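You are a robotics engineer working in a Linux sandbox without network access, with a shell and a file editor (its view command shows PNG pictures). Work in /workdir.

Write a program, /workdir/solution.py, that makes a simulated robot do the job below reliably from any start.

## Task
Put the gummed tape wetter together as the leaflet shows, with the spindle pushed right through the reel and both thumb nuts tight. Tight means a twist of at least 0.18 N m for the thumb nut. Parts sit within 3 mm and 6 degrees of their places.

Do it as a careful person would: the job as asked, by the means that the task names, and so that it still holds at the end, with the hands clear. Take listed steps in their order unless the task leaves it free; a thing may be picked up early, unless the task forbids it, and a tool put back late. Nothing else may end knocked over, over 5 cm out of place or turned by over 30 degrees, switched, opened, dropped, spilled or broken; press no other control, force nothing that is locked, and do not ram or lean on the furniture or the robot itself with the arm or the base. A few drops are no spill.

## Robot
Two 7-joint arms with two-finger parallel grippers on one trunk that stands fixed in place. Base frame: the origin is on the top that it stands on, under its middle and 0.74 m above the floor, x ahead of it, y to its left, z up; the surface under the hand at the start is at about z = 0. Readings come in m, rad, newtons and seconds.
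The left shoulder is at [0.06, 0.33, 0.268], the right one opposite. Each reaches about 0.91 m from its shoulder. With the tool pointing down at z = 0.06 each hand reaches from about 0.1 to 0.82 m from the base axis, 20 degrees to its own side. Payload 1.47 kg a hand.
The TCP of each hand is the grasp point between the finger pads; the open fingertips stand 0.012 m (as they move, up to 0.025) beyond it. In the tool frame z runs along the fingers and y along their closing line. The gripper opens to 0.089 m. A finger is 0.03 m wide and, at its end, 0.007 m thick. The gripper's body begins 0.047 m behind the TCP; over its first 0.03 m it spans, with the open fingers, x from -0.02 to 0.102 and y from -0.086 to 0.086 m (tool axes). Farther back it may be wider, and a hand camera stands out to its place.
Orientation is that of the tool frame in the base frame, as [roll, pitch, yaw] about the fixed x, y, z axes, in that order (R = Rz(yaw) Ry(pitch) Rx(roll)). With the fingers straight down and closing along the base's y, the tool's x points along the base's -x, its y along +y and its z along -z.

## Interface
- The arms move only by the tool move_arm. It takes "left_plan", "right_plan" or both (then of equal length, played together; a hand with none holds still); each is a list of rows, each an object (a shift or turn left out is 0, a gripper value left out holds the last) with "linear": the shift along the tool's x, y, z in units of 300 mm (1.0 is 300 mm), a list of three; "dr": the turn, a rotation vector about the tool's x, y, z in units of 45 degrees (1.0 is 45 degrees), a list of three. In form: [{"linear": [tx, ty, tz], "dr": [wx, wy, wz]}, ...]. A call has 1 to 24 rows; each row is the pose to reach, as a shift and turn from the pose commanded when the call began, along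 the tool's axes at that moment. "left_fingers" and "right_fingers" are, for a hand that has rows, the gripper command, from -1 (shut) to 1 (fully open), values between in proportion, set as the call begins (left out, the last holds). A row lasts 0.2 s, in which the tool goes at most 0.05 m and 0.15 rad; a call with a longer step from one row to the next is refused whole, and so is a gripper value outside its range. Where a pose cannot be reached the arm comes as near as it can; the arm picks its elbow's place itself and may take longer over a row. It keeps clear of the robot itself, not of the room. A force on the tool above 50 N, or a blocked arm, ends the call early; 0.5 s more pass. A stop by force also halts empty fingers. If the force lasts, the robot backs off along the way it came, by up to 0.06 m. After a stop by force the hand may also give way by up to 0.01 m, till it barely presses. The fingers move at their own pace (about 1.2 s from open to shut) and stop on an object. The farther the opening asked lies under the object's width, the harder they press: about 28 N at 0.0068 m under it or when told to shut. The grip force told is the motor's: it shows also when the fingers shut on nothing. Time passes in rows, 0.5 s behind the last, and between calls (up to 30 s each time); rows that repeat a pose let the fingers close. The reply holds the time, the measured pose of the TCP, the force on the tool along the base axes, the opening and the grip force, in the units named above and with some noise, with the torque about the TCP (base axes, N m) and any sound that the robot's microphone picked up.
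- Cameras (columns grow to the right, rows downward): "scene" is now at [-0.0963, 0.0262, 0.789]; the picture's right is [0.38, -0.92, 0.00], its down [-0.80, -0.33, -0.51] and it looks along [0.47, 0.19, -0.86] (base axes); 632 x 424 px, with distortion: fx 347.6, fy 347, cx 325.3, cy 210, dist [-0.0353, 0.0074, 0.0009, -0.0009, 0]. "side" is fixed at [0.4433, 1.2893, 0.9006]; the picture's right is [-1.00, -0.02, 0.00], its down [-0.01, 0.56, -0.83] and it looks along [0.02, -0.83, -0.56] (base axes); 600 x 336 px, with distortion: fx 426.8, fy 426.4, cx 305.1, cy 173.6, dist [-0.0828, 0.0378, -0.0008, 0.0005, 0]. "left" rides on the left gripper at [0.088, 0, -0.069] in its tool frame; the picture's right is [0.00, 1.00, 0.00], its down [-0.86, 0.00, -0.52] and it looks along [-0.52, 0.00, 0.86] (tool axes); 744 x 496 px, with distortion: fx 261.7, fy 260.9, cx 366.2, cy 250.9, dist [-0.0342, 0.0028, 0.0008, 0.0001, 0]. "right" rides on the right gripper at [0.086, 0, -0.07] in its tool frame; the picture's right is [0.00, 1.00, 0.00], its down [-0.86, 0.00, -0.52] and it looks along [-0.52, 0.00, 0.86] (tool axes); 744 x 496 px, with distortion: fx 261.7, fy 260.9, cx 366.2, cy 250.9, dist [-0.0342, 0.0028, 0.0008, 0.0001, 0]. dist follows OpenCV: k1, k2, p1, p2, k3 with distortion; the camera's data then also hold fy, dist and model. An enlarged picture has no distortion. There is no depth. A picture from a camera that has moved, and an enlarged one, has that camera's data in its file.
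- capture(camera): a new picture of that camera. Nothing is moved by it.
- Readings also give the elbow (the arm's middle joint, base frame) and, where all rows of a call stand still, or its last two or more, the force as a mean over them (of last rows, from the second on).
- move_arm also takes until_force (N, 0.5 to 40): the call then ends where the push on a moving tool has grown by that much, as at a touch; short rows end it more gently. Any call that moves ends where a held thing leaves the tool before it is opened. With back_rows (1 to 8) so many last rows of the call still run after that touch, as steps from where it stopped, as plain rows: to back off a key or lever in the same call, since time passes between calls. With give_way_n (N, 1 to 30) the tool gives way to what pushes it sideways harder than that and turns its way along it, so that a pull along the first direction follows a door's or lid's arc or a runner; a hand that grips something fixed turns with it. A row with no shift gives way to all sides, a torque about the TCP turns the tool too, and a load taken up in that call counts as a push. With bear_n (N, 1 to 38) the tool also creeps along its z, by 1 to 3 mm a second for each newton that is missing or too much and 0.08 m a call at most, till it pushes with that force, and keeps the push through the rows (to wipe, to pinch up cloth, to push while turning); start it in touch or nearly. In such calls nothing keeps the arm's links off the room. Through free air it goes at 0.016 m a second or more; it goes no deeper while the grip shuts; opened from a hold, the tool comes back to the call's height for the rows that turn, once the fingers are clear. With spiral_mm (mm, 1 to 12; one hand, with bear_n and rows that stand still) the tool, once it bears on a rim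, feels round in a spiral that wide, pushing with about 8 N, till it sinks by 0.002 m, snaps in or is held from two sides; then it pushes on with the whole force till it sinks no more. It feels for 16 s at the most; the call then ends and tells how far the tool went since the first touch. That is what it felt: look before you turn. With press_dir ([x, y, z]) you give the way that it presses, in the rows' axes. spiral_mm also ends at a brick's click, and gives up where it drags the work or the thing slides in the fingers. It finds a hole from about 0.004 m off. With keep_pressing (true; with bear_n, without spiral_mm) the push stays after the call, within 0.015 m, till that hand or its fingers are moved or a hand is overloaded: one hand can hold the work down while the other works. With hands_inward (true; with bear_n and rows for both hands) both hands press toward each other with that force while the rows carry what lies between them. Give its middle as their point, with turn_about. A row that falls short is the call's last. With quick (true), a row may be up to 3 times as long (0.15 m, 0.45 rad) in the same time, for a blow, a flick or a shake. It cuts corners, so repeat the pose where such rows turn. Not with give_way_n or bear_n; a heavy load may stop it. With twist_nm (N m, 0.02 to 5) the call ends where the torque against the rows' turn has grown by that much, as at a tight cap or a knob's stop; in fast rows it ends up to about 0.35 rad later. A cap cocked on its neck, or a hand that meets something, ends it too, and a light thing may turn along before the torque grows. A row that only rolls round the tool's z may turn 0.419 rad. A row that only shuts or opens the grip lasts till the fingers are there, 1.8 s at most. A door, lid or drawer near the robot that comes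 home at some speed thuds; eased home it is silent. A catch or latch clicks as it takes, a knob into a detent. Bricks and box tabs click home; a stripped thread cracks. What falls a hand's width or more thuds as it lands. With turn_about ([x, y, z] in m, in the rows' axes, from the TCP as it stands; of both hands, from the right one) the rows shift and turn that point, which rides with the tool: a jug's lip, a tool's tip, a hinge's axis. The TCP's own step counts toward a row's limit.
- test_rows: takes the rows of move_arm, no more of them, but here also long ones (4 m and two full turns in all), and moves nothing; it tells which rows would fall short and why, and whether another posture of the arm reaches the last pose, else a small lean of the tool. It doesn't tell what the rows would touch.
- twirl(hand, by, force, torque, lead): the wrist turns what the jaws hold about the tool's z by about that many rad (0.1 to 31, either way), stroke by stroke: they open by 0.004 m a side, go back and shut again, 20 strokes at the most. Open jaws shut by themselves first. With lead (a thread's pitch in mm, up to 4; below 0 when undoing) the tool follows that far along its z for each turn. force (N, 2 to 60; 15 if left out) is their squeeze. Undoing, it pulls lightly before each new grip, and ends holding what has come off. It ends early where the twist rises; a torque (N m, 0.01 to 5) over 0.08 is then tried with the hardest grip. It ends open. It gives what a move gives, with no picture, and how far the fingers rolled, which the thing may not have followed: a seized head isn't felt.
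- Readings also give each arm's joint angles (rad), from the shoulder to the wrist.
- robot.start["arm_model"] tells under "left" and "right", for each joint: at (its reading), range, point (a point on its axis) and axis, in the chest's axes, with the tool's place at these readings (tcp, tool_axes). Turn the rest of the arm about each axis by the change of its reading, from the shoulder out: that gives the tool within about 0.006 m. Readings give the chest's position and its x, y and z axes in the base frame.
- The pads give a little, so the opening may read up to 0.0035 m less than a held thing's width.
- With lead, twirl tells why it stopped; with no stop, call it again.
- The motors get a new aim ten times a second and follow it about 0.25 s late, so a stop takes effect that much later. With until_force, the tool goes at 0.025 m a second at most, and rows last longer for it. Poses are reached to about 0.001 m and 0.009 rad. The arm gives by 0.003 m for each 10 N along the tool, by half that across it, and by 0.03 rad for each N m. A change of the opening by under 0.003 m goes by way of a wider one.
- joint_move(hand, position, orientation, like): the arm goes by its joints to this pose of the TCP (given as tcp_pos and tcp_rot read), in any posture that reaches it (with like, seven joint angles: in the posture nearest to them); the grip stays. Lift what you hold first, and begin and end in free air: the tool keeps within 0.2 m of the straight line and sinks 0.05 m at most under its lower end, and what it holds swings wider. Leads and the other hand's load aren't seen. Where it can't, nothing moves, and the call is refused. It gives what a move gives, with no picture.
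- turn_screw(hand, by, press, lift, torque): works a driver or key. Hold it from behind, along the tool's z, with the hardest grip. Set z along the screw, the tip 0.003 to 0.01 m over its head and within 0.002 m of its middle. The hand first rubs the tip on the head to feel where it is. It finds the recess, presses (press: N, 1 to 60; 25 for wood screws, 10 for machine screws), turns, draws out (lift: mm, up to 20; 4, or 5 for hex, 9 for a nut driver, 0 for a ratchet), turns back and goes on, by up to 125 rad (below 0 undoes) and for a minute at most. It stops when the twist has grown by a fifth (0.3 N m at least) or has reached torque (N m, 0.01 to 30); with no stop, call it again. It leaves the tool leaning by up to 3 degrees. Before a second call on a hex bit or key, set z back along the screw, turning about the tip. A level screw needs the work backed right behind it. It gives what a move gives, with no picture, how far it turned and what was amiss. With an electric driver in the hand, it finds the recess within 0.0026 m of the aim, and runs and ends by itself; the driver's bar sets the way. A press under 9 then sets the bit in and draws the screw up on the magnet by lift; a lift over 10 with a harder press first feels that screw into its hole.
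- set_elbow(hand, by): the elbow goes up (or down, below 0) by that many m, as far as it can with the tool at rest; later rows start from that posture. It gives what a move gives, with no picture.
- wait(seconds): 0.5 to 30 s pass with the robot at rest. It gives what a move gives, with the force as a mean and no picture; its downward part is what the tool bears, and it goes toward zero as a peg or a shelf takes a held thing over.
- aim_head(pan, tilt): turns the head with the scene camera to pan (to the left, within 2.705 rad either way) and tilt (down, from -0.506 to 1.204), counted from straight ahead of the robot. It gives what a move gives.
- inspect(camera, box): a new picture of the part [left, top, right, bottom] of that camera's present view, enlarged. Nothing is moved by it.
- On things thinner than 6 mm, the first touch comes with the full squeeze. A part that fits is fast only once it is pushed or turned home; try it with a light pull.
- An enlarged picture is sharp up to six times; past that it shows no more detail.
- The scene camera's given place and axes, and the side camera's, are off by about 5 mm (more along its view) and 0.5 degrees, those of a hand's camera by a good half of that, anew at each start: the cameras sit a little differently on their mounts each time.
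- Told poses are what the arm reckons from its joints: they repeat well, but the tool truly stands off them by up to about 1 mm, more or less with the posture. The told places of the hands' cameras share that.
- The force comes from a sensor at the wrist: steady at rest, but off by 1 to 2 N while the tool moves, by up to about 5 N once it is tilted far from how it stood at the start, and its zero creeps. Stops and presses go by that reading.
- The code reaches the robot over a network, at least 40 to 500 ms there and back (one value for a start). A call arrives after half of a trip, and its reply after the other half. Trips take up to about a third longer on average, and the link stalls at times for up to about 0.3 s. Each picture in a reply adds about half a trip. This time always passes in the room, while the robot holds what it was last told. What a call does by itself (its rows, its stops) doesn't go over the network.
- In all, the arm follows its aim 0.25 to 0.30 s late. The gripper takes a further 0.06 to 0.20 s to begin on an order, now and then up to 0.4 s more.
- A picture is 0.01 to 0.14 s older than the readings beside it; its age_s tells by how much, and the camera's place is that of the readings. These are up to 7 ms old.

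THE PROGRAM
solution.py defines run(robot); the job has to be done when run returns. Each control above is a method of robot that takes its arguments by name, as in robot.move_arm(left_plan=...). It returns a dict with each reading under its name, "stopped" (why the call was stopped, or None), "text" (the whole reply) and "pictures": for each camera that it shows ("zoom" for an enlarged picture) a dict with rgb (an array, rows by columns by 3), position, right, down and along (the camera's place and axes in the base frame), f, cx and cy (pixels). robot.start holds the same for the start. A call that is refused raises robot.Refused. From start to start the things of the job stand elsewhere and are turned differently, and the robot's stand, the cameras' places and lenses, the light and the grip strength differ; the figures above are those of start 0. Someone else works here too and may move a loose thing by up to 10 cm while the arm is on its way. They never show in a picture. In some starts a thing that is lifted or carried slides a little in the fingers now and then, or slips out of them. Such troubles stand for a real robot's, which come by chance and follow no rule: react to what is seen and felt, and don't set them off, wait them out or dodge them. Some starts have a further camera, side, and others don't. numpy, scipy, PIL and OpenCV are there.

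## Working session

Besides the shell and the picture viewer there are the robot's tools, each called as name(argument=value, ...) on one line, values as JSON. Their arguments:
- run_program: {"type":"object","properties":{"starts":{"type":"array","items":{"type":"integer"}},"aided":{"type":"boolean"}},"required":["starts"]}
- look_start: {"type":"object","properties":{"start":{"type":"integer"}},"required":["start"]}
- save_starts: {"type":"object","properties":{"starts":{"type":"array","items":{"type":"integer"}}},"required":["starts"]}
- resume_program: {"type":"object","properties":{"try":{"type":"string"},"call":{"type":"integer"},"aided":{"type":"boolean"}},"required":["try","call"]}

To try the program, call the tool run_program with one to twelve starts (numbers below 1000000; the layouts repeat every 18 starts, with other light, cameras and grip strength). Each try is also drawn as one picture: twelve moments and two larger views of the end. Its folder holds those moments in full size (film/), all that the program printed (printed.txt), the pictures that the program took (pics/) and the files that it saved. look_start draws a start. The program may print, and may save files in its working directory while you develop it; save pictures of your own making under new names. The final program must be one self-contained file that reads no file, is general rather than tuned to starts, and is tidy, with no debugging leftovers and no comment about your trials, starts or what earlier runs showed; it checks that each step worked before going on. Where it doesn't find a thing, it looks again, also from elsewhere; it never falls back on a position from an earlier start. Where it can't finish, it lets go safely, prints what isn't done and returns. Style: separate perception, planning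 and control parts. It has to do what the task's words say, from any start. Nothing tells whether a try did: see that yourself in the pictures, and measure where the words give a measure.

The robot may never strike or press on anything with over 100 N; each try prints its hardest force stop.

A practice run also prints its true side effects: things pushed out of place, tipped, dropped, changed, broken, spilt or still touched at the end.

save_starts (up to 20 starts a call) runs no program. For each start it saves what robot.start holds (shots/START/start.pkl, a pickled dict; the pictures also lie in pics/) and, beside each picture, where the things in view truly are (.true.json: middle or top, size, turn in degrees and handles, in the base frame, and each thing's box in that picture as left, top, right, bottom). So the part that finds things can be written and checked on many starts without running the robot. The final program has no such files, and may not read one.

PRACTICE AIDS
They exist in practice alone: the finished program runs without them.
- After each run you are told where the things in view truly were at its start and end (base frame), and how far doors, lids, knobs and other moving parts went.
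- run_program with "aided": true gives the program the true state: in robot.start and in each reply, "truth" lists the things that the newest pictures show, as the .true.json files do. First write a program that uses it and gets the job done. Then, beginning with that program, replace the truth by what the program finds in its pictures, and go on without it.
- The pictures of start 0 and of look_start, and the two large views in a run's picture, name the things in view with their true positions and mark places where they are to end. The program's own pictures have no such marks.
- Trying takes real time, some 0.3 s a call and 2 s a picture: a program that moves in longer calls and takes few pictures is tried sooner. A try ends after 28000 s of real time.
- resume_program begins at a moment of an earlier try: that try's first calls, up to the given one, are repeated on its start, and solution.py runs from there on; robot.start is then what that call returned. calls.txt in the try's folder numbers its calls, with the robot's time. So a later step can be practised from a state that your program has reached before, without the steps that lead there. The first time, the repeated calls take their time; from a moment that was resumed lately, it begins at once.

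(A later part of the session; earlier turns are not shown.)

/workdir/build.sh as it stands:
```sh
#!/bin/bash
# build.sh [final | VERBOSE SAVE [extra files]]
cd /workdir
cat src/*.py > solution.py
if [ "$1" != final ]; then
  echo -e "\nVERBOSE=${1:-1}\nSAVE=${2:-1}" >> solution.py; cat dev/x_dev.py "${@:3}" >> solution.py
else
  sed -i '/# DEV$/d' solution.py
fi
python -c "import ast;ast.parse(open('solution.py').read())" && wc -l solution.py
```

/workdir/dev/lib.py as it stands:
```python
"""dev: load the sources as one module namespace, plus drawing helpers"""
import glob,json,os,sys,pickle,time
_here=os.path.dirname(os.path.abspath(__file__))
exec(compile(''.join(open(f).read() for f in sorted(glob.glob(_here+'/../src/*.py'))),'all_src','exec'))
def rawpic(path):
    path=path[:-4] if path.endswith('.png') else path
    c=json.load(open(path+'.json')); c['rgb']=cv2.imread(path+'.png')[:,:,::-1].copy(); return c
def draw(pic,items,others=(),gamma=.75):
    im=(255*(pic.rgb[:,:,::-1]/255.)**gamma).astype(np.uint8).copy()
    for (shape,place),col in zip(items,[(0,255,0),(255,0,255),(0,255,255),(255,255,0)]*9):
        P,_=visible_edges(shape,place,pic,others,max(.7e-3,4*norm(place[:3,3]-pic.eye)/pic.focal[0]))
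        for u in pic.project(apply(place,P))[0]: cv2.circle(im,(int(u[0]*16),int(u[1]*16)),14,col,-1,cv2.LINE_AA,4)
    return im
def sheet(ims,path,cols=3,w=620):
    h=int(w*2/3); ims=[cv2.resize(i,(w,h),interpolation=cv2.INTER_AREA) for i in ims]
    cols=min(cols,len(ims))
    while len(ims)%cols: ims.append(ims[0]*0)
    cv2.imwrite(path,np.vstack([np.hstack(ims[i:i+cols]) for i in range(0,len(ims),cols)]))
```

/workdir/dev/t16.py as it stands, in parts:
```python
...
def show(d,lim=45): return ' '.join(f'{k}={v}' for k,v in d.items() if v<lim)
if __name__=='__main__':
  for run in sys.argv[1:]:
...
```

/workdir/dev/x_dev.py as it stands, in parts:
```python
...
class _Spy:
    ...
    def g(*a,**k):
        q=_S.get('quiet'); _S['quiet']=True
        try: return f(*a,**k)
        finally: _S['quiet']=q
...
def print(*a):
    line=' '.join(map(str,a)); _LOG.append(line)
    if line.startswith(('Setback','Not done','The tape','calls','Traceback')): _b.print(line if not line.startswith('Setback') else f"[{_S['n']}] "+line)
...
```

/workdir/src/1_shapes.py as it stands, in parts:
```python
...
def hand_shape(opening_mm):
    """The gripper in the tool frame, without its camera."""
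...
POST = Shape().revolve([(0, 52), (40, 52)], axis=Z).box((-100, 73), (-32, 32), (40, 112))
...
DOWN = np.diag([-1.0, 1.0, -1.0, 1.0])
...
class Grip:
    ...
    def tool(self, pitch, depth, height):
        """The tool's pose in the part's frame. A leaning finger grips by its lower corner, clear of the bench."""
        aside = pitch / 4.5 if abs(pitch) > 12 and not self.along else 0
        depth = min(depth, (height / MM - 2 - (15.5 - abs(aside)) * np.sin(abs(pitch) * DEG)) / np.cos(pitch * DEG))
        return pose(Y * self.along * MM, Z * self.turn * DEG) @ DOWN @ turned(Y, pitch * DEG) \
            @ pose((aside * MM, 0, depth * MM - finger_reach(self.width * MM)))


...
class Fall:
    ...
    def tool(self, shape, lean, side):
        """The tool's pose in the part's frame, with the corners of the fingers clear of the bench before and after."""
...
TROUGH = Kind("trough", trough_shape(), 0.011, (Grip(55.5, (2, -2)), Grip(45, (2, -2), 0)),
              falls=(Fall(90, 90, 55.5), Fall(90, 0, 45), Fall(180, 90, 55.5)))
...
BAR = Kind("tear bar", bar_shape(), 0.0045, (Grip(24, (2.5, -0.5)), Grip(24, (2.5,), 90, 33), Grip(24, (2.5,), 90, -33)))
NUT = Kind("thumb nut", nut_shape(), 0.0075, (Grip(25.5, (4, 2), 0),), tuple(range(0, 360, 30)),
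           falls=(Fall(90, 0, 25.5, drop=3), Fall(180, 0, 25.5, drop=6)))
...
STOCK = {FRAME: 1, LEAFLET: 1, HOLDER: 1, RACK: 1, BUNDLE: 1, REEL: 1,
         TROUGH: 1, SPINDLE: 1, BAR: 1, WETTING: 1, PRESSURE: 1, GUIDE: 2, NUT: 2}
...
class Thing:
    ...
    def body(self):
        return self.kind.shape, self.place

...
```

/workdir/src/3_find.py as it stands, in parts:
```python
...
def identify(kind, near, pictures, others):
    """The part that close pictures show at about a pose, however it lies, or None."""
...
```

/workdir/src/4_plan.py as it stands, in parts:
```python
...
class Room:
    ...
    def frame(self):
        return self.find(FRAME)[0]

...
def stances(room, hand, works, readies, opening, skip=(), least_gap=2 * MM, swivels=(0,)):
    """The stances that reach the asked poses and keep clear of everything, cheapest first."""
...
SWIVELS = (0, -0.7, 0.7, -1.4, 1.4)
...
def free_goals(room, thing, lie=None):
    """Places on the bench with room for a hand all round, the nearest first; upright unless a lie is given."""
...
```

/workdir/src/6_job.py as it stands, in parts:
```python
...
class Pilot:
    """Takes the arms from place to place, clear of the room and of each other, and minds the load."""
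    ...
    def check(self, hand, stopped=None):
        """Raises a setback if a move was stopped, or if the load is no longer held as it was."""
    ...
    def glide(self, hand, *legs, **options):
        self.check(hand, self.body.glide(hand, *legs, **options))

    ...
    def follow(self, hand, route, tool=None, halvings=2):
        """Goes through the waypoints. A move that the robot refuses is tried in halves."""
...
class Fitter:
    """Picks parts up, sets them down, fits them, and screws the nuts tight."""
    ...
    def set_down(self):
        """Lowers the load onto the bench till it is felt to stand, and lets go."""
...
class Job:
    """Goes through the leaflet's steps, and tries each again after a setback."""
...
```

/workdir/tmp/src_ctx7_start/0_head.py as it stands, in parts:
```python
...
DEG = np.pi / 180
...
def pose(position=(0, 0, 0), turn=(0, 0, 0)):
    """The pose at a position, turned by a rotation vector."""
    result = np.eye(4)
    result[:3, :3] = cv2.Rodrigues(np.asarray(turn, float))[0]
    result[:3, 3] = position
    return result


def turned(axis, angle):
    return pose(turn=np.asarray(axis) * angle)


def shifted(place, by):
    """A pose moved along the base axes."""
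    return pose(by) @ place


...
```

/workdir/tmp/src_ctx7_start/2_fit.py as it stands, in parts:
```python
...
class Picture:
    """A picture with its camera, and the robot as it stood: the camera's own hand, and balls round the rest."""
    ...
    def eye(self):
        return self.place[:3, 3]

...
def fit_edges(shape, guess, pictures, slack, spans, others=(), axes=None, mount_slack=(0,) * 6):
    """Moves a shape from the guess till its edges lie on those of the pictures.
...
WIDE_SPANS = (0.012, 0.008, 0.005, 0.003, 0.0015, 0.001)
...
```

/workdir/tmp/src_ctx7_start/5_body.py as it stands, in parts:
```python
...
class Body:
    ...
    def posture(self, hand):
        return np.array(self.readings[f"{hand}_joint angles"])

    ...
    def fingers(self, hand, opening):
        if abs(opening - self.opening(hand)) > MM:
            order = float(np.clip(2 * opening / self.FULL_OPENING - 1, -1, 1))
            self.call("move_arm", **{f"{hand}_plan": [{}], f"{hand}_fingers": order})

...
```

```bash
cd /workdir; cat ../workdir/tmp/a.txt | cut -c1-120; cat > dev/e_drop.py <<'EOF'

# ---- experiment: deliberate drops
import os as _os
_left={}; _rng=np.random.default_rng()
_stand=Pilot.stand
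def _drop_stand(s,stance):
    load=s.load
    if load and load.hand==stance.hand and load.goal.step and load.sure and _left.get(load.thing.kind.name):
        mode=_left[load.thing.kind.name].pop(0); hand=load.hand; body=s.body
        if mode=='frame':
            _stand(s,stance); d=_rng.uniform(-1,1,3)*(.03,.02,0)+(0,0,.03)
            s.glide(hand,(shifted(body.aims[hand],s.room.frame.place[:3,:3]@d),.02))
        elif mode=='way':
            route=s.route(hand,stance.posture,True); k=_rng.integers(len(route)); a=([body.posture(hand)]+route)[k]
            s.follow(hand,route[:k]+[a+(route[k]-a)*_rng.uniform(.2,1)])
        else:
            lean,h=mode
            works=[pose(g.place[:3,3]*(1,1,0)+Z*h,Z*t*DEG)@DOWN@turned(Y,lean*DEG) for g in islice(free_goals(s.room,load.thing),16) for t in range(0,360,45)]
            found=stances(s.room,hand,works,works,load.hold.width+.02,[load.thing],0.01,SWIVELS)
            _stand(s,found[_rng.integers(min(5,len(found)))])
        print('Setback (drop):',load.thing.kind.name,mode,body.tool(hand)[:3,3])
        body.fingers(hand,min(.088,load.hold.width+.03))
        if mode not in('frame','way'): body.glide(hand,(shifted(body.aims[hand],.05*Z),.03))
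        body.fingers(hand,0); s.check(hand)
    return _stand(s,stance)
Pilot.stand=_drop_stand
_do=Job.do
def _do2(s,step):
    ok=_do(s,step); print('Setback (step):',step.kind.name,'OK' if ok else 'FAILED')
    if not ok and s.pilot.load:
        with suppress(Setback): s.fitter.set_down()
    return True
Job.do=_do2
_run3=run
def run(robot):
    _left.clear(); _left.update({k:list(v) for k,v in DROPS.items()}); _run3(robot)
EOF
cat > tmp/cfg.py <<'EOF'
DROPS={'trough':[(70,.09)],'thumb nut':[(70,.08),(45,.12)]}
STEPS=tuple(s for s in STEPS if s.kind in (TROUGH,BAR,NUT))
Fitter.screw_down=lambda *a: None
EOF
./build.sh 1 1 dev/e_drop.py tmp/cfg.py
```

```text
0 thumb nut 90 25.5 0 direct 1.6 ('left', np.float64(25.1), [33, 57], [0.0, 0.0, 1.0], [3.0, 0.0, 3.7])
0 thumb nut 90 25.5 100 direct 9.9 ('left', np.float64(38.9), [57, 33], [0.0, 0.0, 1.0], [-1.6, 0.0, -0.9])
0 thumb nut 90 25.5 200 relay 43.2 ('right', np.float64(33.5), [0, 0], [-1.0, 0.0, 0.0], [3.0, 0.0, -0.0])
0 thumb nut 180 25.5 0 direct 3.5 ('left', np.float64(25.1), [33, 57], [-1.0, 0.0, 0.0], [3.0, 0.0, -2.1])
0 thumb nut 180 25.5 100 direct 3.5 ('left', np.float64(25.2), [33, 57], [-1.0, 0.0, 0.0], [3.0, 0.0, -2.1])
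0 thumb nut 180 25.5 200 direct 3.6 ('left', np.float64(25.1), [33, 57], [-1.0, 0.0, 0.0], [3.0, 0.0, -2.1])
0 trough 90 55.5 0 direct 1.4 ('left', np.float64(22.4), [33, 57], [0.0, 0.0, 1.0], [0.0, 3.0, 3.2])
0 trough 90 55.5 100 direct 1.3 ('left', np.float64(25.0), [33, 57], [0.0, 0.0, 1.0], [0.0, 3.0, 3.2])
0 trough 90 55.5 200 relay 3.1 ('left', np.float64(27.9), [0, 0], [-0.0, -1.0, 0.0], [0.0, 3.0, -0.0])
0 trough 90 45 0 direct 1.1 ('left', np.float64(30.6), [33, 57], [0.0, 0.0, 1.0], [3.0, 0.0, 3.2])
0 trough 90 45 100 direct 1.4 ('left', np.float64(25.0), [57, 33], [0.0, 0.0, 1.0], [3.0, 0.0, -1.4])
0 trough 90 45 200 direct 1.1 ('right', np.float64(24.2), [33, 57], [0.0, 0.0, 1.0], [3.0, 0.0, 3.2])
0 trough 180 55.5 0 direct 2.1 ('left', np.float64(22.1), [33, 57], [-0.0, -1.0, 0.0], [0.0, 3.0, 0.7])
0 trough 180 55.5 100 direct 2.6 ('left', np.float64(24.6), [33, 57], [-0.0, -1.0, 0.0], [0.0, 3.0, 0.7])
0 trough 180 55.5 200 direct 1.5 ('left', np.float64(26.8), [57, 33], [-0.0, -1.0, 0.0], [0.0, 3.0, -3.9])
0 reel 90 51 0 direct 0.8 ('left', np.float64(23.7), [45, 46], [0.0, 0.0, 1.0], [-34.5, -12.0, -10.6])
2362 solution.py
```

run_program(starts=[0,5], aided=true)

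```text
start 0: the program ran to its end; ended at 934 s after 498 calls; force stops 0; side effects: none; picture: runs/027_start0/film.png
truly, at the start (base frame, m): tape wetter frame middle [0.51, 0.117, 0.048], turned -131.0 degrees; gummed tape reel middle [0.72, 0.432, 0.068], turned -161.0 degrees; reel spindle middle [0.684, 0.348, 0.016], turned 25.0 degrees; water trough middle [0.48, 0.301, 0.011], turned -4.0 degrees; wetting roller middle [0.375, -0.138, 0.02], turned 148.0 degrees; guide roller middle [0.174, -0.048, 0.031], turned -144.0 degrees; pressure roller middle [0.235, 0.05, 0.012], turned 72.0 degrees; guide roller middle [0.081, -0.115, 0.031], turned -144.0 degrees; tear bar middle [0.325, 0.235, 0.005], turned 72.0 degrees; thumb nut middle [0.249, 0.314, 0.008], turned -43.0 degrees; thumb nut middle [0.18, 0.188, 0.008], turned -148.0 degrees; leaflet middle [0.627, -0.017, 0.133], turned -135.0 degrees
truly, at the end (base frame, m): tape wetter frame middle [0.51, 0.117, 0.048], turned -131.0 degrees; gummed tape reel middle [0.72, 0.432, 0.068], turned -161.0 degrees; reel spindle middle [0.684, 0.348, 0.016], turned 25.0 degrees; water trough middle [0.484, 0.087, 0.023], turned -131.0 degrees; wetting roller middle [0.375, -0.138, 0.02], turned 148.0 degrees; guide roller middle [0.174, -0.048, 0.031], turned -144.0 degrees; pressure roller middle [0.235, 0.05, 0.012], turned 72.0 degrees; guide roller middle [0.081, -0.115, 0.031], turned -144.0 degrees; tear bar middle [0.415, 0.005, 0.055], turned 49.0 degrees; thumb nut middle [0.391, 0.026, 0.072], turned -147.0 degrees; thumb nut middle [0.402, 0.083, 0.013], turned -90.0 degrees; leaflet middle [0.627, -0.017, 0.133], turned -135.0 degrees; reel holder middle [0.695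, 0.424, 0.02], turned -161.0 degrees
[59] Setback (drop): trough (70, 0.09) [0.492 0.422 0.09 ]
[64] Setback: the trough has slipped out of the fingers.
[106] Setback (step): trough OK
[129] Setback (step): tear bar OK
[143] Setback (drop): thumb nut (70, 0.08) [0.386 0.398 0.081]
[148] Setback: the thumb nut has slipped out of the fingers.
[209] Setback: the thumb nut has slipped out of the fingers.
[234] Setback: the fingers did not close on the thumb nut.
[266] Setback (drop): thumb nut (45, 0.12) [0.431 0.484 0.12 ]
[271] Setback: the thumb nut has slipped out of the fingers.
[355] Setback: stopped in row 4 (left hand): the force on the tool changed by as much as was asked; the commanded pose now lies on the row's line, as far along as the tool got.
[364] Setback (step): thumb nut FAILED
[364] Setback: the thumb nut cannot be taken where it seems to be.
[377] Setback: the thumb nut cannot be taken where it seems to be.
[390] Setback: the thumb nut cannot be taken where it seems to be.
[404] Setback: the thumb nut cannot be taken where it seems to be.
[417] Setback: the thumb nut cannot be taken where it seems to be.
[430] Setback: the thumb nut cannot be taken where it seems to be.
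[442] Setback: the thumb nut cannot be taken where it seems to be.
[458] Setback: the thumb nut cannot be taken where it seems to be.
[471] Setback: the thumb nut cannot be taken where it seems to be.
[485] Setback: the thumb nut cannot be taken where it seems to be.
[497] Setback (step): thumb nut FAILED
The tape wetter is together, and both thumb nuts are tight.
calls 498 cpu 189

start 5: the program ran to its end; ended at 857 s after 596 calls; force stops 0; side effects: none; picture: runs/027_start5/film.png
truly, at the start (base frame, m): tape wetter frame middle [0.457, -0.15, 0.048], turned -38.0 degrees; gummed tape reel middle [0.135, 0.068, 0.068], turned -53.0 degrees; reel spindle middle [0.255, 0.008, 0.017], turned 126.0 degrees; water trough middle [0.357, -0.339, 0.011], turned -161.0 degrees; wetting roller middle [0.753, -0.294, 0.02], turned -70.0 degrees; guide roller middle [0.62, -0.412, 0.031], turned -37.0 degrees; pressure roller middle [0.769, -0.528, 0.012], turned -65.0 degrees; guide roller middle [0.711, -0.482, 0.031], turned -37.0 degrees; tear bar middle [0.232, -0.306, 0.005], turned 177.0 degrees; thumb nut middle [0.428, -0.305, 0.008], turned 173.0 degrees; thumb nut middle [0.374, -0.416, 0.008], turned -173.0 degrees; roller rack middle [0.637, -0.425, 0.018], turned -37.0 degrees; leaflet middle [0.605, 0.012, 0.133], turned -49.0 degrees; reel holder middle [0.151, 0.047, 0.02], turned -53.0 degrees
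truly, at the end (base frame, m): tape wetter frame middle [0.457, -0.15, 0.048], turned -38.0 degrees; gummed tape reel middle [0.135, 0.068, 0.068], turned -53.0 degrees; reel spindle middle [0.255, 0.008, 0.017], turned 126.0 degrees; water trough middle [0.489, -0.175, 0.023], turned 142.0 degrees; wetting roller middle [0.753, -0.294, 0.02], turned -70.0 degrees; guide roller middle [0.62, -0.412, 0.031], turned -37.0 degrees; pressure roller middle [0.769, -0.528, 0.012], turned -65.0 degrees; guide roller middle [0.711, -0.482, 0.031], turned -37.0 degrees; tear bar middle [0.573, -0.239, 0.055], turned 142.0 degrees; thumb nut middle [0.593, -0.215, 0.067], turned -6.0 degrees; thumb nut middle [0.555, -0.264, 0.072], turned -84.0 degrees; roller rack middle [0.637, -0.425, 0.018], turned -37.0 degrees; leaflet middle [0.605, 0.012, 0.133], turned -49.0 degrees
[57] Setback (drop): trough (70, 0.09) [ 0.482 -0.479  0.09 ]
[62] Setback: the trough has slipped out of the fingers.
[100] Setback (step): trough OK
[122] Setback: the tear bar is not where it was.
[142] Setback: the tear bar cannot be taken where it seems to be.
[176] Setback (felt in): tear bar -1.1
[180] Setback (step): tear bar OK
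[193] Setback (drop): thumb nut (70, 0.08) [ 0.565 -0.611  0.08 ]
[198] Setback: the thumb nut has slipped out of the fingers.
[224] Setback (drop): thumb nut (45, 0.12) [ 0.434 -0.691  0.12 ]
[229] Setback: the thumb nut has slipped out of the fingers.
[248] Setback: the thumb nut is not where it was.
[377] Setback (step): thumb nut FAILED
[595] Setback (step): thumb nut FAILED
The tape wetter is together, and both thumb nuts are tight.
calls 596 cpu 134
```

```bash
cd /workdir; for r in 027_start0 027_start5; do echo == $r; grep -E "^(Setback|==|   identify|   suspect|  identify|  stock)" runs/$r/log.txt | sed -e 's/Fall(angle=/F(/; s/, tips=.*//' | cut -c1-200 | head -60; done
```

```text
== 027_start0
  stock from 11 pics, 1051 cells: gone [] new [('frame', 511, 120, 0, -131), ('leaflet', 627, -16, 0, -135)] missing ['reel holder', 'roller rack', 'reel', 'trough', 'spindle', 'tear bar', 'wetting ro
  stock from 17 pics, 1051 cells: gone [] new [('reel holder', 696, 424, 0, -161), ('roller rack', 158, -60, 0, 36), ('bundle', 289, -429, 0, 45), ('reel', 720, 433, 68, -160), ('trough', 480, 301, 10
== trough left 18.9 
Setback (drop): trough (70, 0.09) [0.492 0.422 0.09 ]
Setback: the trough has slipped out of the fingers.
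  stock from 5 pics, 169 cells: gone [] new [] missing ['trough']
   suspect trough 1.0 [0.493 0.361 0.012]
   identify trough 0.84 [0.493 0.361 0.012] [ 0.013 -0.007  1.   ] None
  identify1 trough 2 pics cpu 1 truth [([0.492, 0.361, 0.011], -180.0, 0)]
== trough left 18.7 
Setback (step): trough OK
== tear bar left 14.2 
Setback (step): tear bar OK
== thumb nut right 13.0 
Setback (drop): thumb nut (70, 0.08) [0.386 0.398 0.081]
Setback: the thumb nut has slipped out of the fingers.
  stock from 4 pics, 170 cells: gone [] new [] missing ['thumb nut']
   suspect thumb nut 0.31 [0.196 0.571 0.116]
   identify thumb nut 0.15 [0.215 0.56  0.14 ] [-0.97  -0.032  0.241] F(90, turn=0, width=25.5
  identify2 thumb nut 2 pics cpu 2 truth [([0.249, 0.314, 0.008], -43.0, 0), ([0.402, 0.083, 0.013], -90.0, 90)]
   suspect thumb nut 0.26 [0.631 0.337 0.032]
   identify thumb nut 0.35 [0.636 0.335 0.045] [-0.948  0.027  0.316] F(90, turn=0, width=25.5
  identify3 thumb nut 2 pics cpu 2 truth [([0.249, 0.314, 0.008], -43.0, 0), ([0.402, 0.083, 0.013], -90.0, 90)]
  stock from 11 pics, 1051 cells: gone [] new [] missing ['thumb nut']
   suspect thumb nut 1.0 [0.403 0.079 0.005]
   identify thumb nut 0.89 [0.402 0.082 0.013] [-0.949  0.315  0.001] F(90, turn=0, width=25.5
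  identify4 thumb nut 2 pics cpu 1 truth [([0.249, 0.314, 0.008], -43.0, 0), ([0.402, 0.083, 0.013], -90.0, 90)]
== thumb nut right 14.1 
Setback: the thumb nut has slipped out of the fingers.
  stock from 5 pics, 161 cells: gone [] new [] missing ['thumb nut']
   suspect thumb nut 1.0 [0.298 0.335 0.004]
   identify thumb nut 0.64 [0.298 0.335 0.003] [0.009 0.    1.   ] None
  identify5 thumb nut 2 pics cpu 1 truth [([0.297, 0.335, 0.008], -89.0, 180), ([0.402, 0.083, 0.013], -90.0, 90)]
== thumb nut right 13.0 
Setback: the fingers did not close on the thumb nut.
  stock from 5 pics, 170 cells: gone [] new [] missing []
== thumb nut left 21.1 relay
== thumb nut left 9.9 
Setback (drop): thumb nut (45, 0.12) [0.431 0.484 0.12 ]
Setback: the thumb nut has slipped out of the fingers.
  stock from 5 pics, 167 cells: gone [] new [] missing ['thumb nut']
   suspect thumb nut 1.0 [0.526 0.491 0.007]
   identify thumb nut 0.78 [0.526 0.491 0.008] [-0.019  0.002  1.   ] None
  identify6 thumb nut 2 pics cpu 1 truth [([0.525, 0.491, 0.008], -167.0, 0), ([0.402, 0.083, 0.013], -90.0, 90)]
== thumb nut left 14.1 
== thumb nut right 15.7 
== thumb nut right 15.5 
== thumb nut right 15.5 
== thumb nut left 24.6 
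Setback: stopped in row 4 (left hand): the force on the tool changed by as much as was asked; the commanded pose now lies on the row's line, as far along as the tool got.
  stock from 5 pics, 170 cells: gone [] new [] missing []
Setback (step): thumb nut FAILED
Setback: the thumb nut cannot be taken where it seems to be.
  stock from 4 pics, 171 cells: gone [] new [] missing ['thumb nut']
   suspect thumb nut 1.0 [0.403 0.081 0.008]
   identify thumb nut 0.9 [0.403 0.082 0.012] [-1.    -0.    -0.009] F(90, turn=0, width=25.5
  identify7 thumb nut 2 pics cpu 1 truth [([0.391, 0.026, 0.072], -147.0, 0), ([0.402, 0.083, 0.013], -90.0, 90)]
Setback: the thumb nut cannot be taken where it seems to be.
  stock from 4 pics, 172 cells: gone [] new [] missing ['thumb nut']
   suspect thumb nut 1.0 [0.402 0.083 0.009]
== 027_start5
  stock from 11 pics, 1053 cells: gone [] new [('frame', 457, -152, 0, -38), ('leaflet', 605, 9, 0, -49)] missing ['reel holder', 'roller rack', 'reel', 'trough', 'spindle', 'tear bar', 'wetting rolle
  stock from 17 pics, 1053 cells: gone [] new [('reel holder', 150, 47, 0, -53), ('roller rack', 637, -424, 0, 143), ('reel', 135, 68, 67, -53), ('trough', 356, -338, 10, 20), ('spindle', 256, 8, 12, 
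== trough right 20.3 
Setback (drop): trough (70, 0.09) [ 0.482 -0.479  0.09 ]
Setback: the trough has slipped out of the fingers.
  stock from 5 pics, 165 cells: gone [] new [] missing ['trough']
   suspect trough 1.0 [ 0.487 -0.431  0.011]
   identify trough 0.8 [ 0.487 -0.431  0.012] [-0.009 -0.008  1.   ] None
  identify1 trough 2 pics cpu 2 truth [([0.487, -0.432, 0.011], 158.0, 0)]
== trough right 19.0 
Setback (step): trough OK
== tear bar left 20.3 relay
== tear bar right 14.5 
Setback: the tear bar is not where it was.
  stock from 5 pics, 173 cells: gone [] new [] missing ['tear bar']
   suspect tear bar 1.0 [ 0.27  -0.176  0.004]
   identify tear bar 0.51 [ 0.269 -0.176  0.004] [-0.303  0.004  0.953] None
  identify2 tear bar 2 pics cpu 0 truth [([0.271, -0.176, 0.005], 176.0, 0)]
   suspect tear bar 0.65 [ 0.287 -0.197  0.044]
   identify tear bar 0.57 [ 0.269 -0.178  0.009] [0.4   0.024 0.916] None
  identify3 tear bar 2 pics cpu 1 truth [([0.271, -0.176, 0.005], 176.0, 0)]
Setback: the tear bar cannot be taken where it seems to be.
  stock from 4 pics, 166 cells: gone [] new [] missing ['tear bar']
   suspect tear bar 0.8 [ 0.27  -0.176  0.003]
   identify tear bar 0.83 [ 0.271 -0.176  0.005] [-0.047  0.     0.999] None
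  identify4 tear bar 2 pics cpu 0 truth [([0.271, -0.176, 0.005], 176.0, 0)]
== tear bar right 15.6 
Setback (felt in): tear bar -1.1
Setback (step): tear bar OK
== thumb nut right 12.7 
Setback (drop): thumb nut (70, 0.08) [ 0.565 -0.611  0.08 ]
Setback: the thumb nut has slipped out of the fingers.
  stock from 5 pics, 167 cells: gone [] new [] missing ['thumb nut']
   suspect thumb nut 1.0 [ 0.485 -0.666  0.003]
   identify thumb nut 0.7 [ 0.485 -0.666  0.004] [0.003 0.001 1.   ] None
  identify5 thumb nut 2 pics cpu 1 truth [([0.485, -0.667, 0.008], -60.0, 180), ([0.374, -0.416, 0.008], -173.0, 0)]
== thumb nut right 10.3 
Setback (drop): thumb nut (45, 0.12) [ 0.434 -0.691  0.12 ]
Setback: the thumb nut has slipped out of the fingers.
  stock from 4 pics, 123 cells: gone [] new [] missing ['thumb nut']
   suspect thumb nut 1.0 [ 0.46  -0.689  0.003]
   identify thumb nut 0.61 [ 0.46  -0.69   0.004] [0.037 0.014 0.999] None
  identify6 thumb nut 2 pics cpu 1 truth [([0.46, -0.691, 0.008], -60.0, 180), ([0.374, -0.416, 0.008], -173.0, 0)]
== thumb nut right 10.9 
Setback: the thumb nut is not where it was.
  stock from 4 pics, 129 cells: gone [] new [] missing ['thumb nut']
   suspect thumb nut 1.0 [ 0.46  -0.69   0.004]
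   identify thumb nut 0.66 [ 0.46  -0.69   0.003] [0.006 0.001 1.   ] None
  identify7 thumb nut 2 pics cpu 1 truth [([0.46, -0.691, 0.008], -60.0, 180), ([0.374, -0.416, 0.008], -173.0, 0)]
== thumb nut right 12.8 
== thumb nut right 14.9 
== thumb nut right 14.8 
== thumb nut right 15.0 
== thumb nut right 16.2 
== thumb nut right 16.2 
== thumb nut right 16.2 
Setback (step): thumb nut FAILED
== thumb nut right 10.1 
== thumb nut right 18.8 
== thumb nut right 18.8 
```

```bash
cd /workdir; python dev/mont.py tmp/m.jpg 2 runs/027_start0/id05.jpg runs/027_start0/id06.jpg runs/027_start0/id04.jpg runs/027_start5/id05.jpg runs/027_start5/id02.jpg runs/027_start5/id04.jpg; cat dev/mont.py; grep -n -B14 "tear bar is not where" runs/027_start5/log.txt | cut -c1-170; grep -E "^\s+\[(20[5-9])\]" runs/027_start0/log.txt | cut -c1-200
```

```text
import sys,cv2,numpy as np
# mont.py out cols [-r] [-s scale] files
a=sys.argv[1:]; out=a.pop(0); cols=int(a.pop(0)); rot=False; sc=1; gam=1
while a[0].startswith('-'):
    o=a.pop(0)
    if o=='-r': rot=True
    if o=='-s': sc=float(a.pop(0))
    if o=='-g': gam=float(a.pop(0))
ims=[cv2.imread(f) for f in a]
if rot: ims=[cv2.rotate(i,cv2.ROTATE_180) for i in ims]
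H,W=ims[0].shape[:2]; H=int(H*sc); W=int(W*sc)
ims=[cv2.resize(i,(W,H),interpolation=cv2.INTER_AREA if sc<1 else cv2.INTER_CUBIC) for i in ims]
if gam!=1: ims=[(255*(i/255.)**gam).astype(np.uint8) for i in ims]
for i,f in zip(ims,a): cv2.putText(i,f.split('/')[-1][:-4],(4,14),0,0.45,(0,255,255),1)
while len(ims)%cols: ims.append(np.zeros_like(ims[0]))
cv2.imwrite(out,np.vstack([np.hstack(ims[i:i+cols]) for i in range(0,len(ims),cols)]))
96-  [111] t=209.3 joint_move left n=0 p=[0.3383, -0.2366, 0.0849] w=0.0239 F=[0.1, -0.8, -0.1] 
97-  [112] t=214.3 move_arm left n=24 p=[0.3385, -0.2367, 0.0267] w=0.0239 F=[0.0, 0.1, 0.7] ["stopped in row 22 (left hand): the force on the tool changed by as much as 
98-  [113] t=216.0 move_arm left n=1 p=[0.3385, -0.2366, 0.0267] w=0.0319 F=[-0.2, 0.2, 0.3] 
99-  [114] t=218.0 move_arm left n=6 p=[0.3385, -0.2363, 0.1225] w=0.0319 F=[-0.3, 0.3, 0.0] 
100-== tear bar right 14.5 
101-  [115] t=220.4 joint_move left n=0 p=[0.5471, 0.1354, 0.4271] w=0.0319 F=[0.0, 0.0, 0.2] 
102-  [116] t=221.8 move_arm right n=1 p=[0.3266, -0.7148, 0.3605] w=0.0381 F=[-0.5, -0.1, 0.5] 
103-  [117] t=224.2 joint_move right n=0 p=[0.4323, -0.401, 0.3454] w=0.0381 F=[-0.1, 0.3, -0.3] 
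104-  [118] t=226.5 joint_move right n=0 p=[0.3387, -0.2373, 0.1168] w=0.0381 F=[0.1, 0.2, 0.1] 
105-  [119] fit19 tear bar sup 0.99 len 0.311 at [ 0.338 -0.236  0.004] d [-0.9  0.9 -0.1] [0.1 0.  0.3]
106-  [120] t=228.1 move_arm right n=3 p=[0.3374, -0.2362, 0.062] w=0.0381 F=[-0.3, 0.1, 0.3] 
107-  [121] fit20 tear bar sup 0.07 len 0.333 at [ 0.341 -0.235  0.004] d [3.3 1.6 0. ] [ 0.  -0.   1.6]
108-  [121] fit21 tear bar sup 0.14 len 0.377 at [ 0.324 -0.231  0.004] d [-13.4   4.9   0.3] [-3.5  0.1 -2.9]
109-  [122] t=230.1 move_arm right n=5 p=[0.3371, -0.2362, 0.1225] w=0.0381 F=[-0.3, 0.1, 0.1] 
110:Setback: the tear bar is not where it was.
  [205] t=391.5 move_arm right n=9 p=[0.2471, 0.3138, 0.0286] w=0.04 F=[0.0, 0.3, 0.3] 
  [206] t=393.1 move_arm right n=1 p=[0.2471, 0.3138, 0.0286] w=0.0251 F=[0.1, 0.3, 0.3] 
  [207] t=395.3 move_arm right n=7 p=[0.2465, 0.3129, 0.1207] w=0.0037 F=[0.3, 0.3, 0.0] 
  [208] t=398.1 wait right n=0 p=[0.2464, 0.3131, 0.1208] w=0.0 F=[0.3, 0.2, 0.1] 
  [209] t=399.7 move_arm right n=1 p=[0.2464, 0.3131, 0.1208] w=0.0329 F=[0.2, 0.1, 0.1] 
```

View /workdir/tmp/m.jpg

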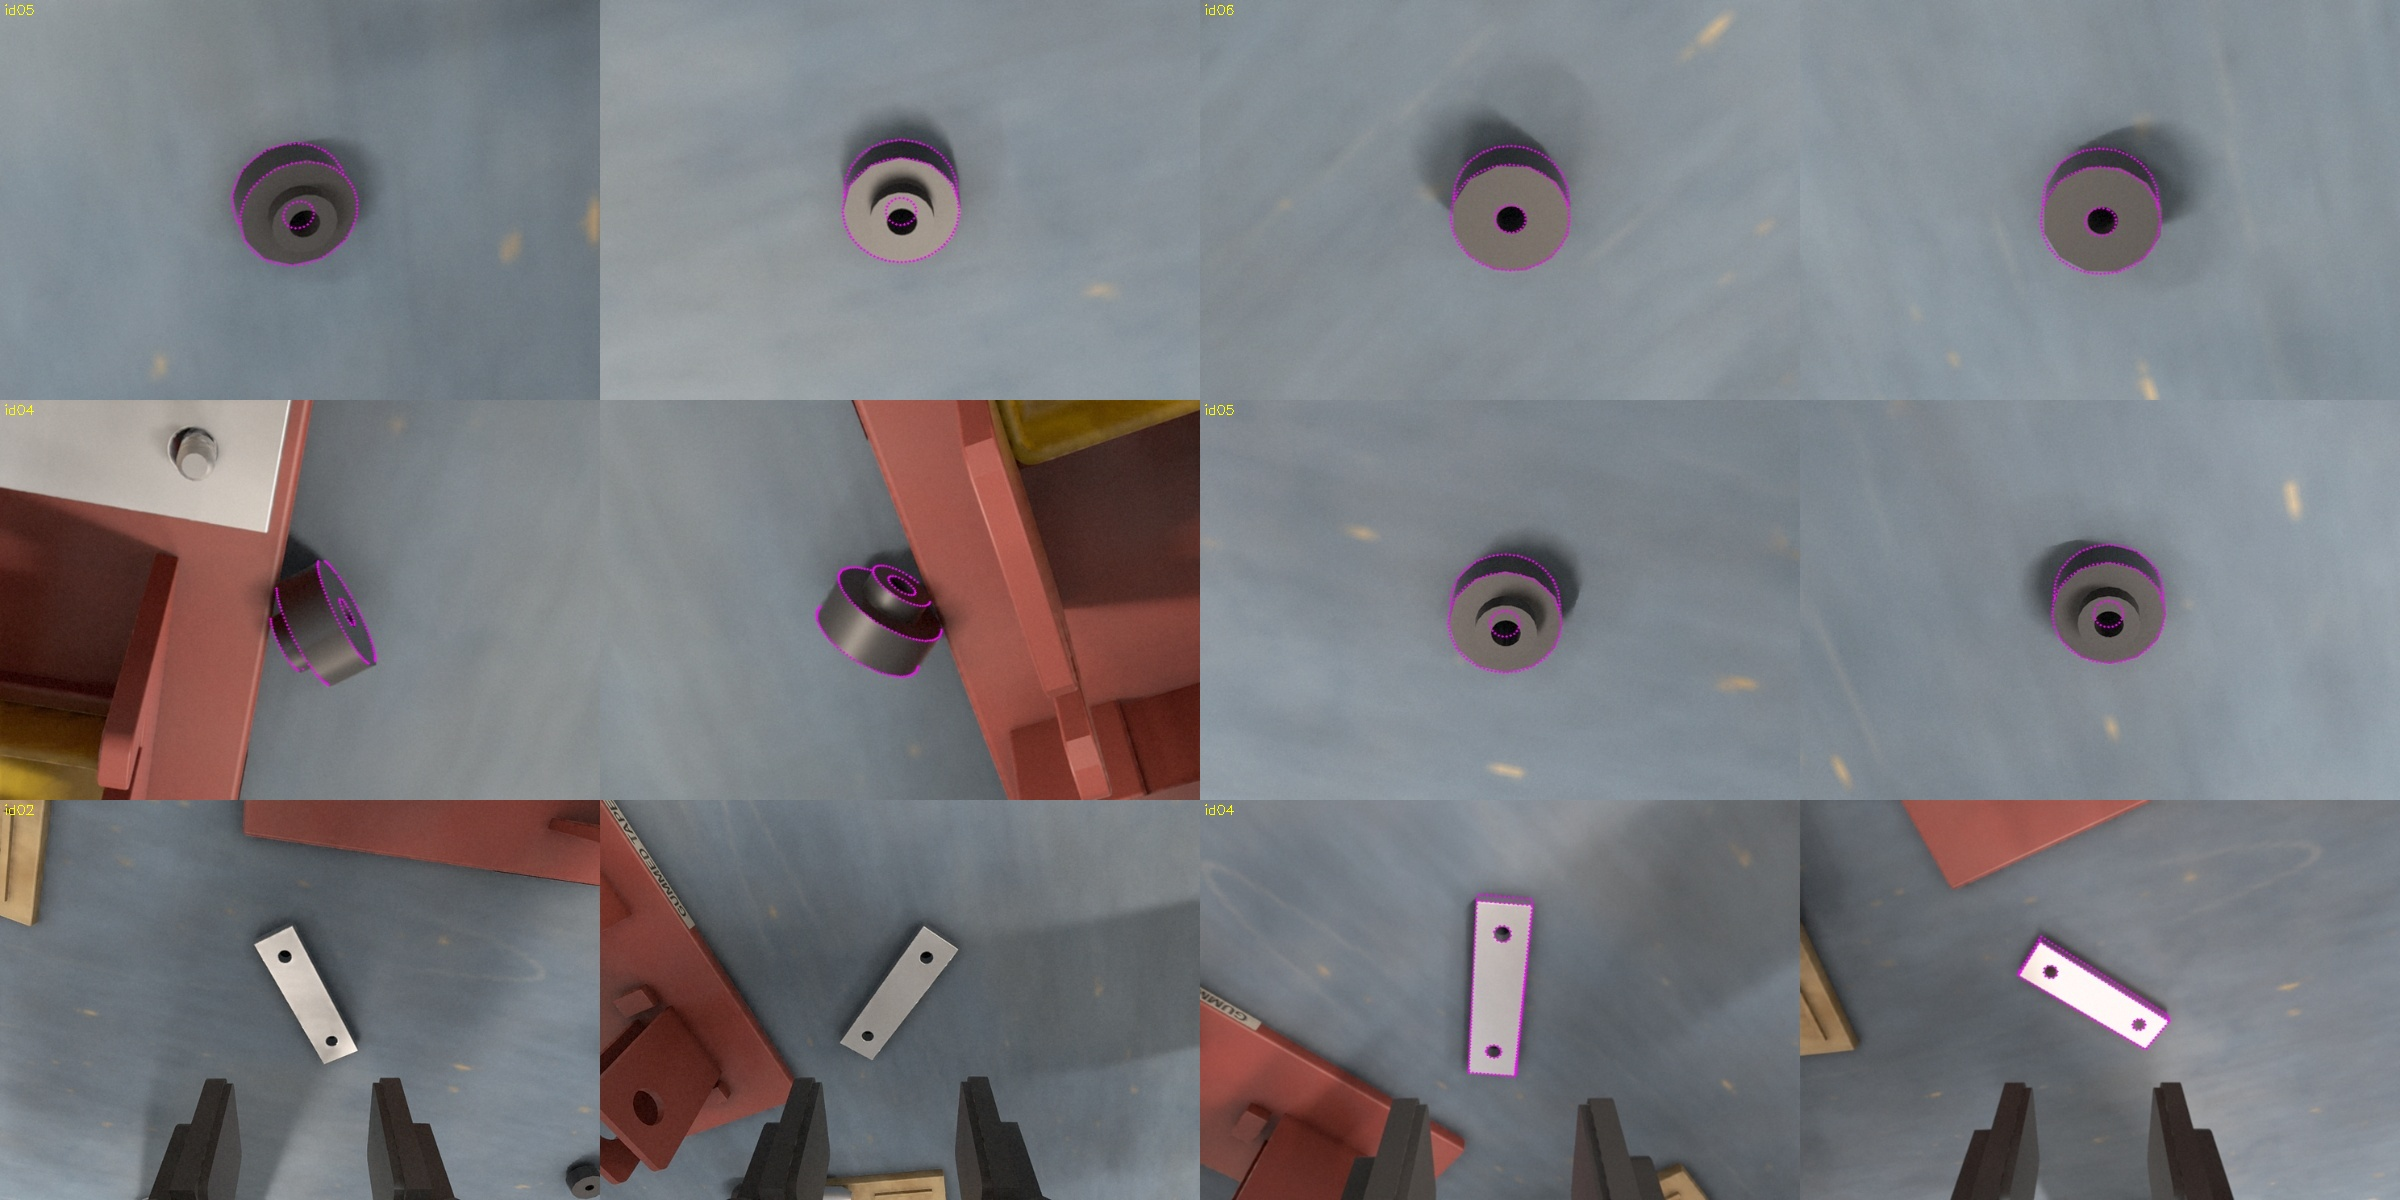

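```bash
cd /workdir; cat > dev/t20.py <<'EOF'
from truth import *
KN={k.name:k for k in STOCK}
def load_pic(d):
    p=Picture.__new__(Picture); vars(p).update(d); p.rgb=cv2.imdecode(d['rgb'],1)
    p.blockers=[(POST,np.eye(4))]+([] if p.tool is None else [(hand_shape(60),p.tool)] if 0 else []); p.levels=[]; return p
def load_id(f):
    d=pickle.load(open(f,'rb')); return KN[d['kind']],d['near'],[load_pic(p) for p in d['pics']],[(KN[n].shape,p) for n,p in d['others']],d['truth']
if __name__=='__main__':
  for f in sys.argv[1:]:
    kind,near,pics,others,tr=load_id(f)
    tr=min(tr,key=lambda t:norm(np.array(t[0][:2])-near[:2,3])) if tr else None
    print(f[-22:],tr)
    t=time.time(); r=identify(kind,near,pics,others)
    if r: cv2.imwrite('../tmp/'+f[-22:-4].replace('/','_')+'.jpg',np.hstack([cv2.resize(draw(p,[r.body],others),(600,400)) for p in pics]))
EOF
cat > dev/t21.py <<'EOF'
from t20 import *
for f in sys.argv[1:]:
    kind,near,pics,others,tr=load_id(f); print(f)
    for fall in (None,kind.falls[1]):
        lie=fall.lie(kind.shape) if fall else pose(Z*kind.rest)
        g=pose((*near[:2,3],0))@lie
        for sl in ((.008,.008,.0007,.01,.01,0),(.008,.008,.008,.25,.25,0)):
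            fit=fit_edges(kind.shape,g,pics,sl,WIDE_SPANS,others)
            print('  ',bool(fall),round(fit.support,2),round(fit.length,3),fit.place[:3,3]*1000,fit.place[2,:3])
        cv2.imwrite(f'../tmp/m{int(bool(fall))}.png',np.hstack([draw(p,[(kind.shape,fit.place)],others) for p in pics]))
EOF
cd dev; python t21.py ../runs/027_start0/id0[56].pkl ../runs/027_start5/id0[675].pkl; python mont.py ../tmp/m.jpg 1 ../tmp/m1.png
```

```text
../runs/027_start0/id05.pkl
   False 0.76 0.289 [298.224 334.794   3.786] [0.001 0.001 1.   ]
   False 0.77 0.29 [298.116 334.746   3.355] [0.007 0.001 1.   ]
   True 0.82 0.379 [298.124 334.729   8.224] [-0.001  0.001 -1.   ]
   True 0.5 0.38 [296.712 333.291   1.542] [-0.037 -0.404 -0.914]
../runs/027_start0/id06.pkl
   False 0.78 0.289 [525.594 491.4     8.231] [-0.002 -0.001  1.   ]
   False 0.78 0.288 [525.538 491.373   8.338] [-0.018  0.001  1.   ]
   True 0.47 0.378 [525.305 492.676  10.604] [ 0.001  0.002 -1.   ]
   True 0.56 0.378 [525.624 491.375  13.189] [ 0.012 -0.005 -1.   ]
../runs/027_start5/id05.pkl
   False 0.81 0.289 [ 485.053 -666.442    4.059] [ 0. -0.  1.]
   False 0.82 0.289 [ 484.996 -666.432    3.715] [0.004 0.001 1.   ]
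   True 0.85 0.379 [ 484.979 -666.434    8.578] [-0.002  0.    -1.   ]
   True 0.53 0.378 [ 488.248 -666.503    4.835] [-0.416  0.179 -0.891]
../runs/027_start5/id06.pkl
   False 0.72 0.289 [ 460.165 -690.141    4.285] [0.002 0.    1.   ]
   False 0.73 0.291 [ 460.369 -690.196    3.706] [0.042 0.009 0.999]
   True 0.76 0.379 [ 460.066 -690.224    8.652] [-0.001  0.001 -1.   ]
   True 0.53 0.382 [ 462.218 -690.402    7.469] [-0.315 -0.008 -0.949]
../runs/027_start5/id07.pkl
   False 0.78 0.288 [ 459.771 -690.162    3.603] [ 0.001 -0.     1.   ]
   False 0.81 0.29 [ 459.716 -690.217    3.183] [0.007 0.001 1.   ]
   True 0.83 0.379 [ 459.678 -690.224    8.064] [-0.001  0.    -1.   ]
   True 0.53 0.382 [ 462.404 -690.079    5.46 ] [-0.414  0.012 -0.91 ]
```

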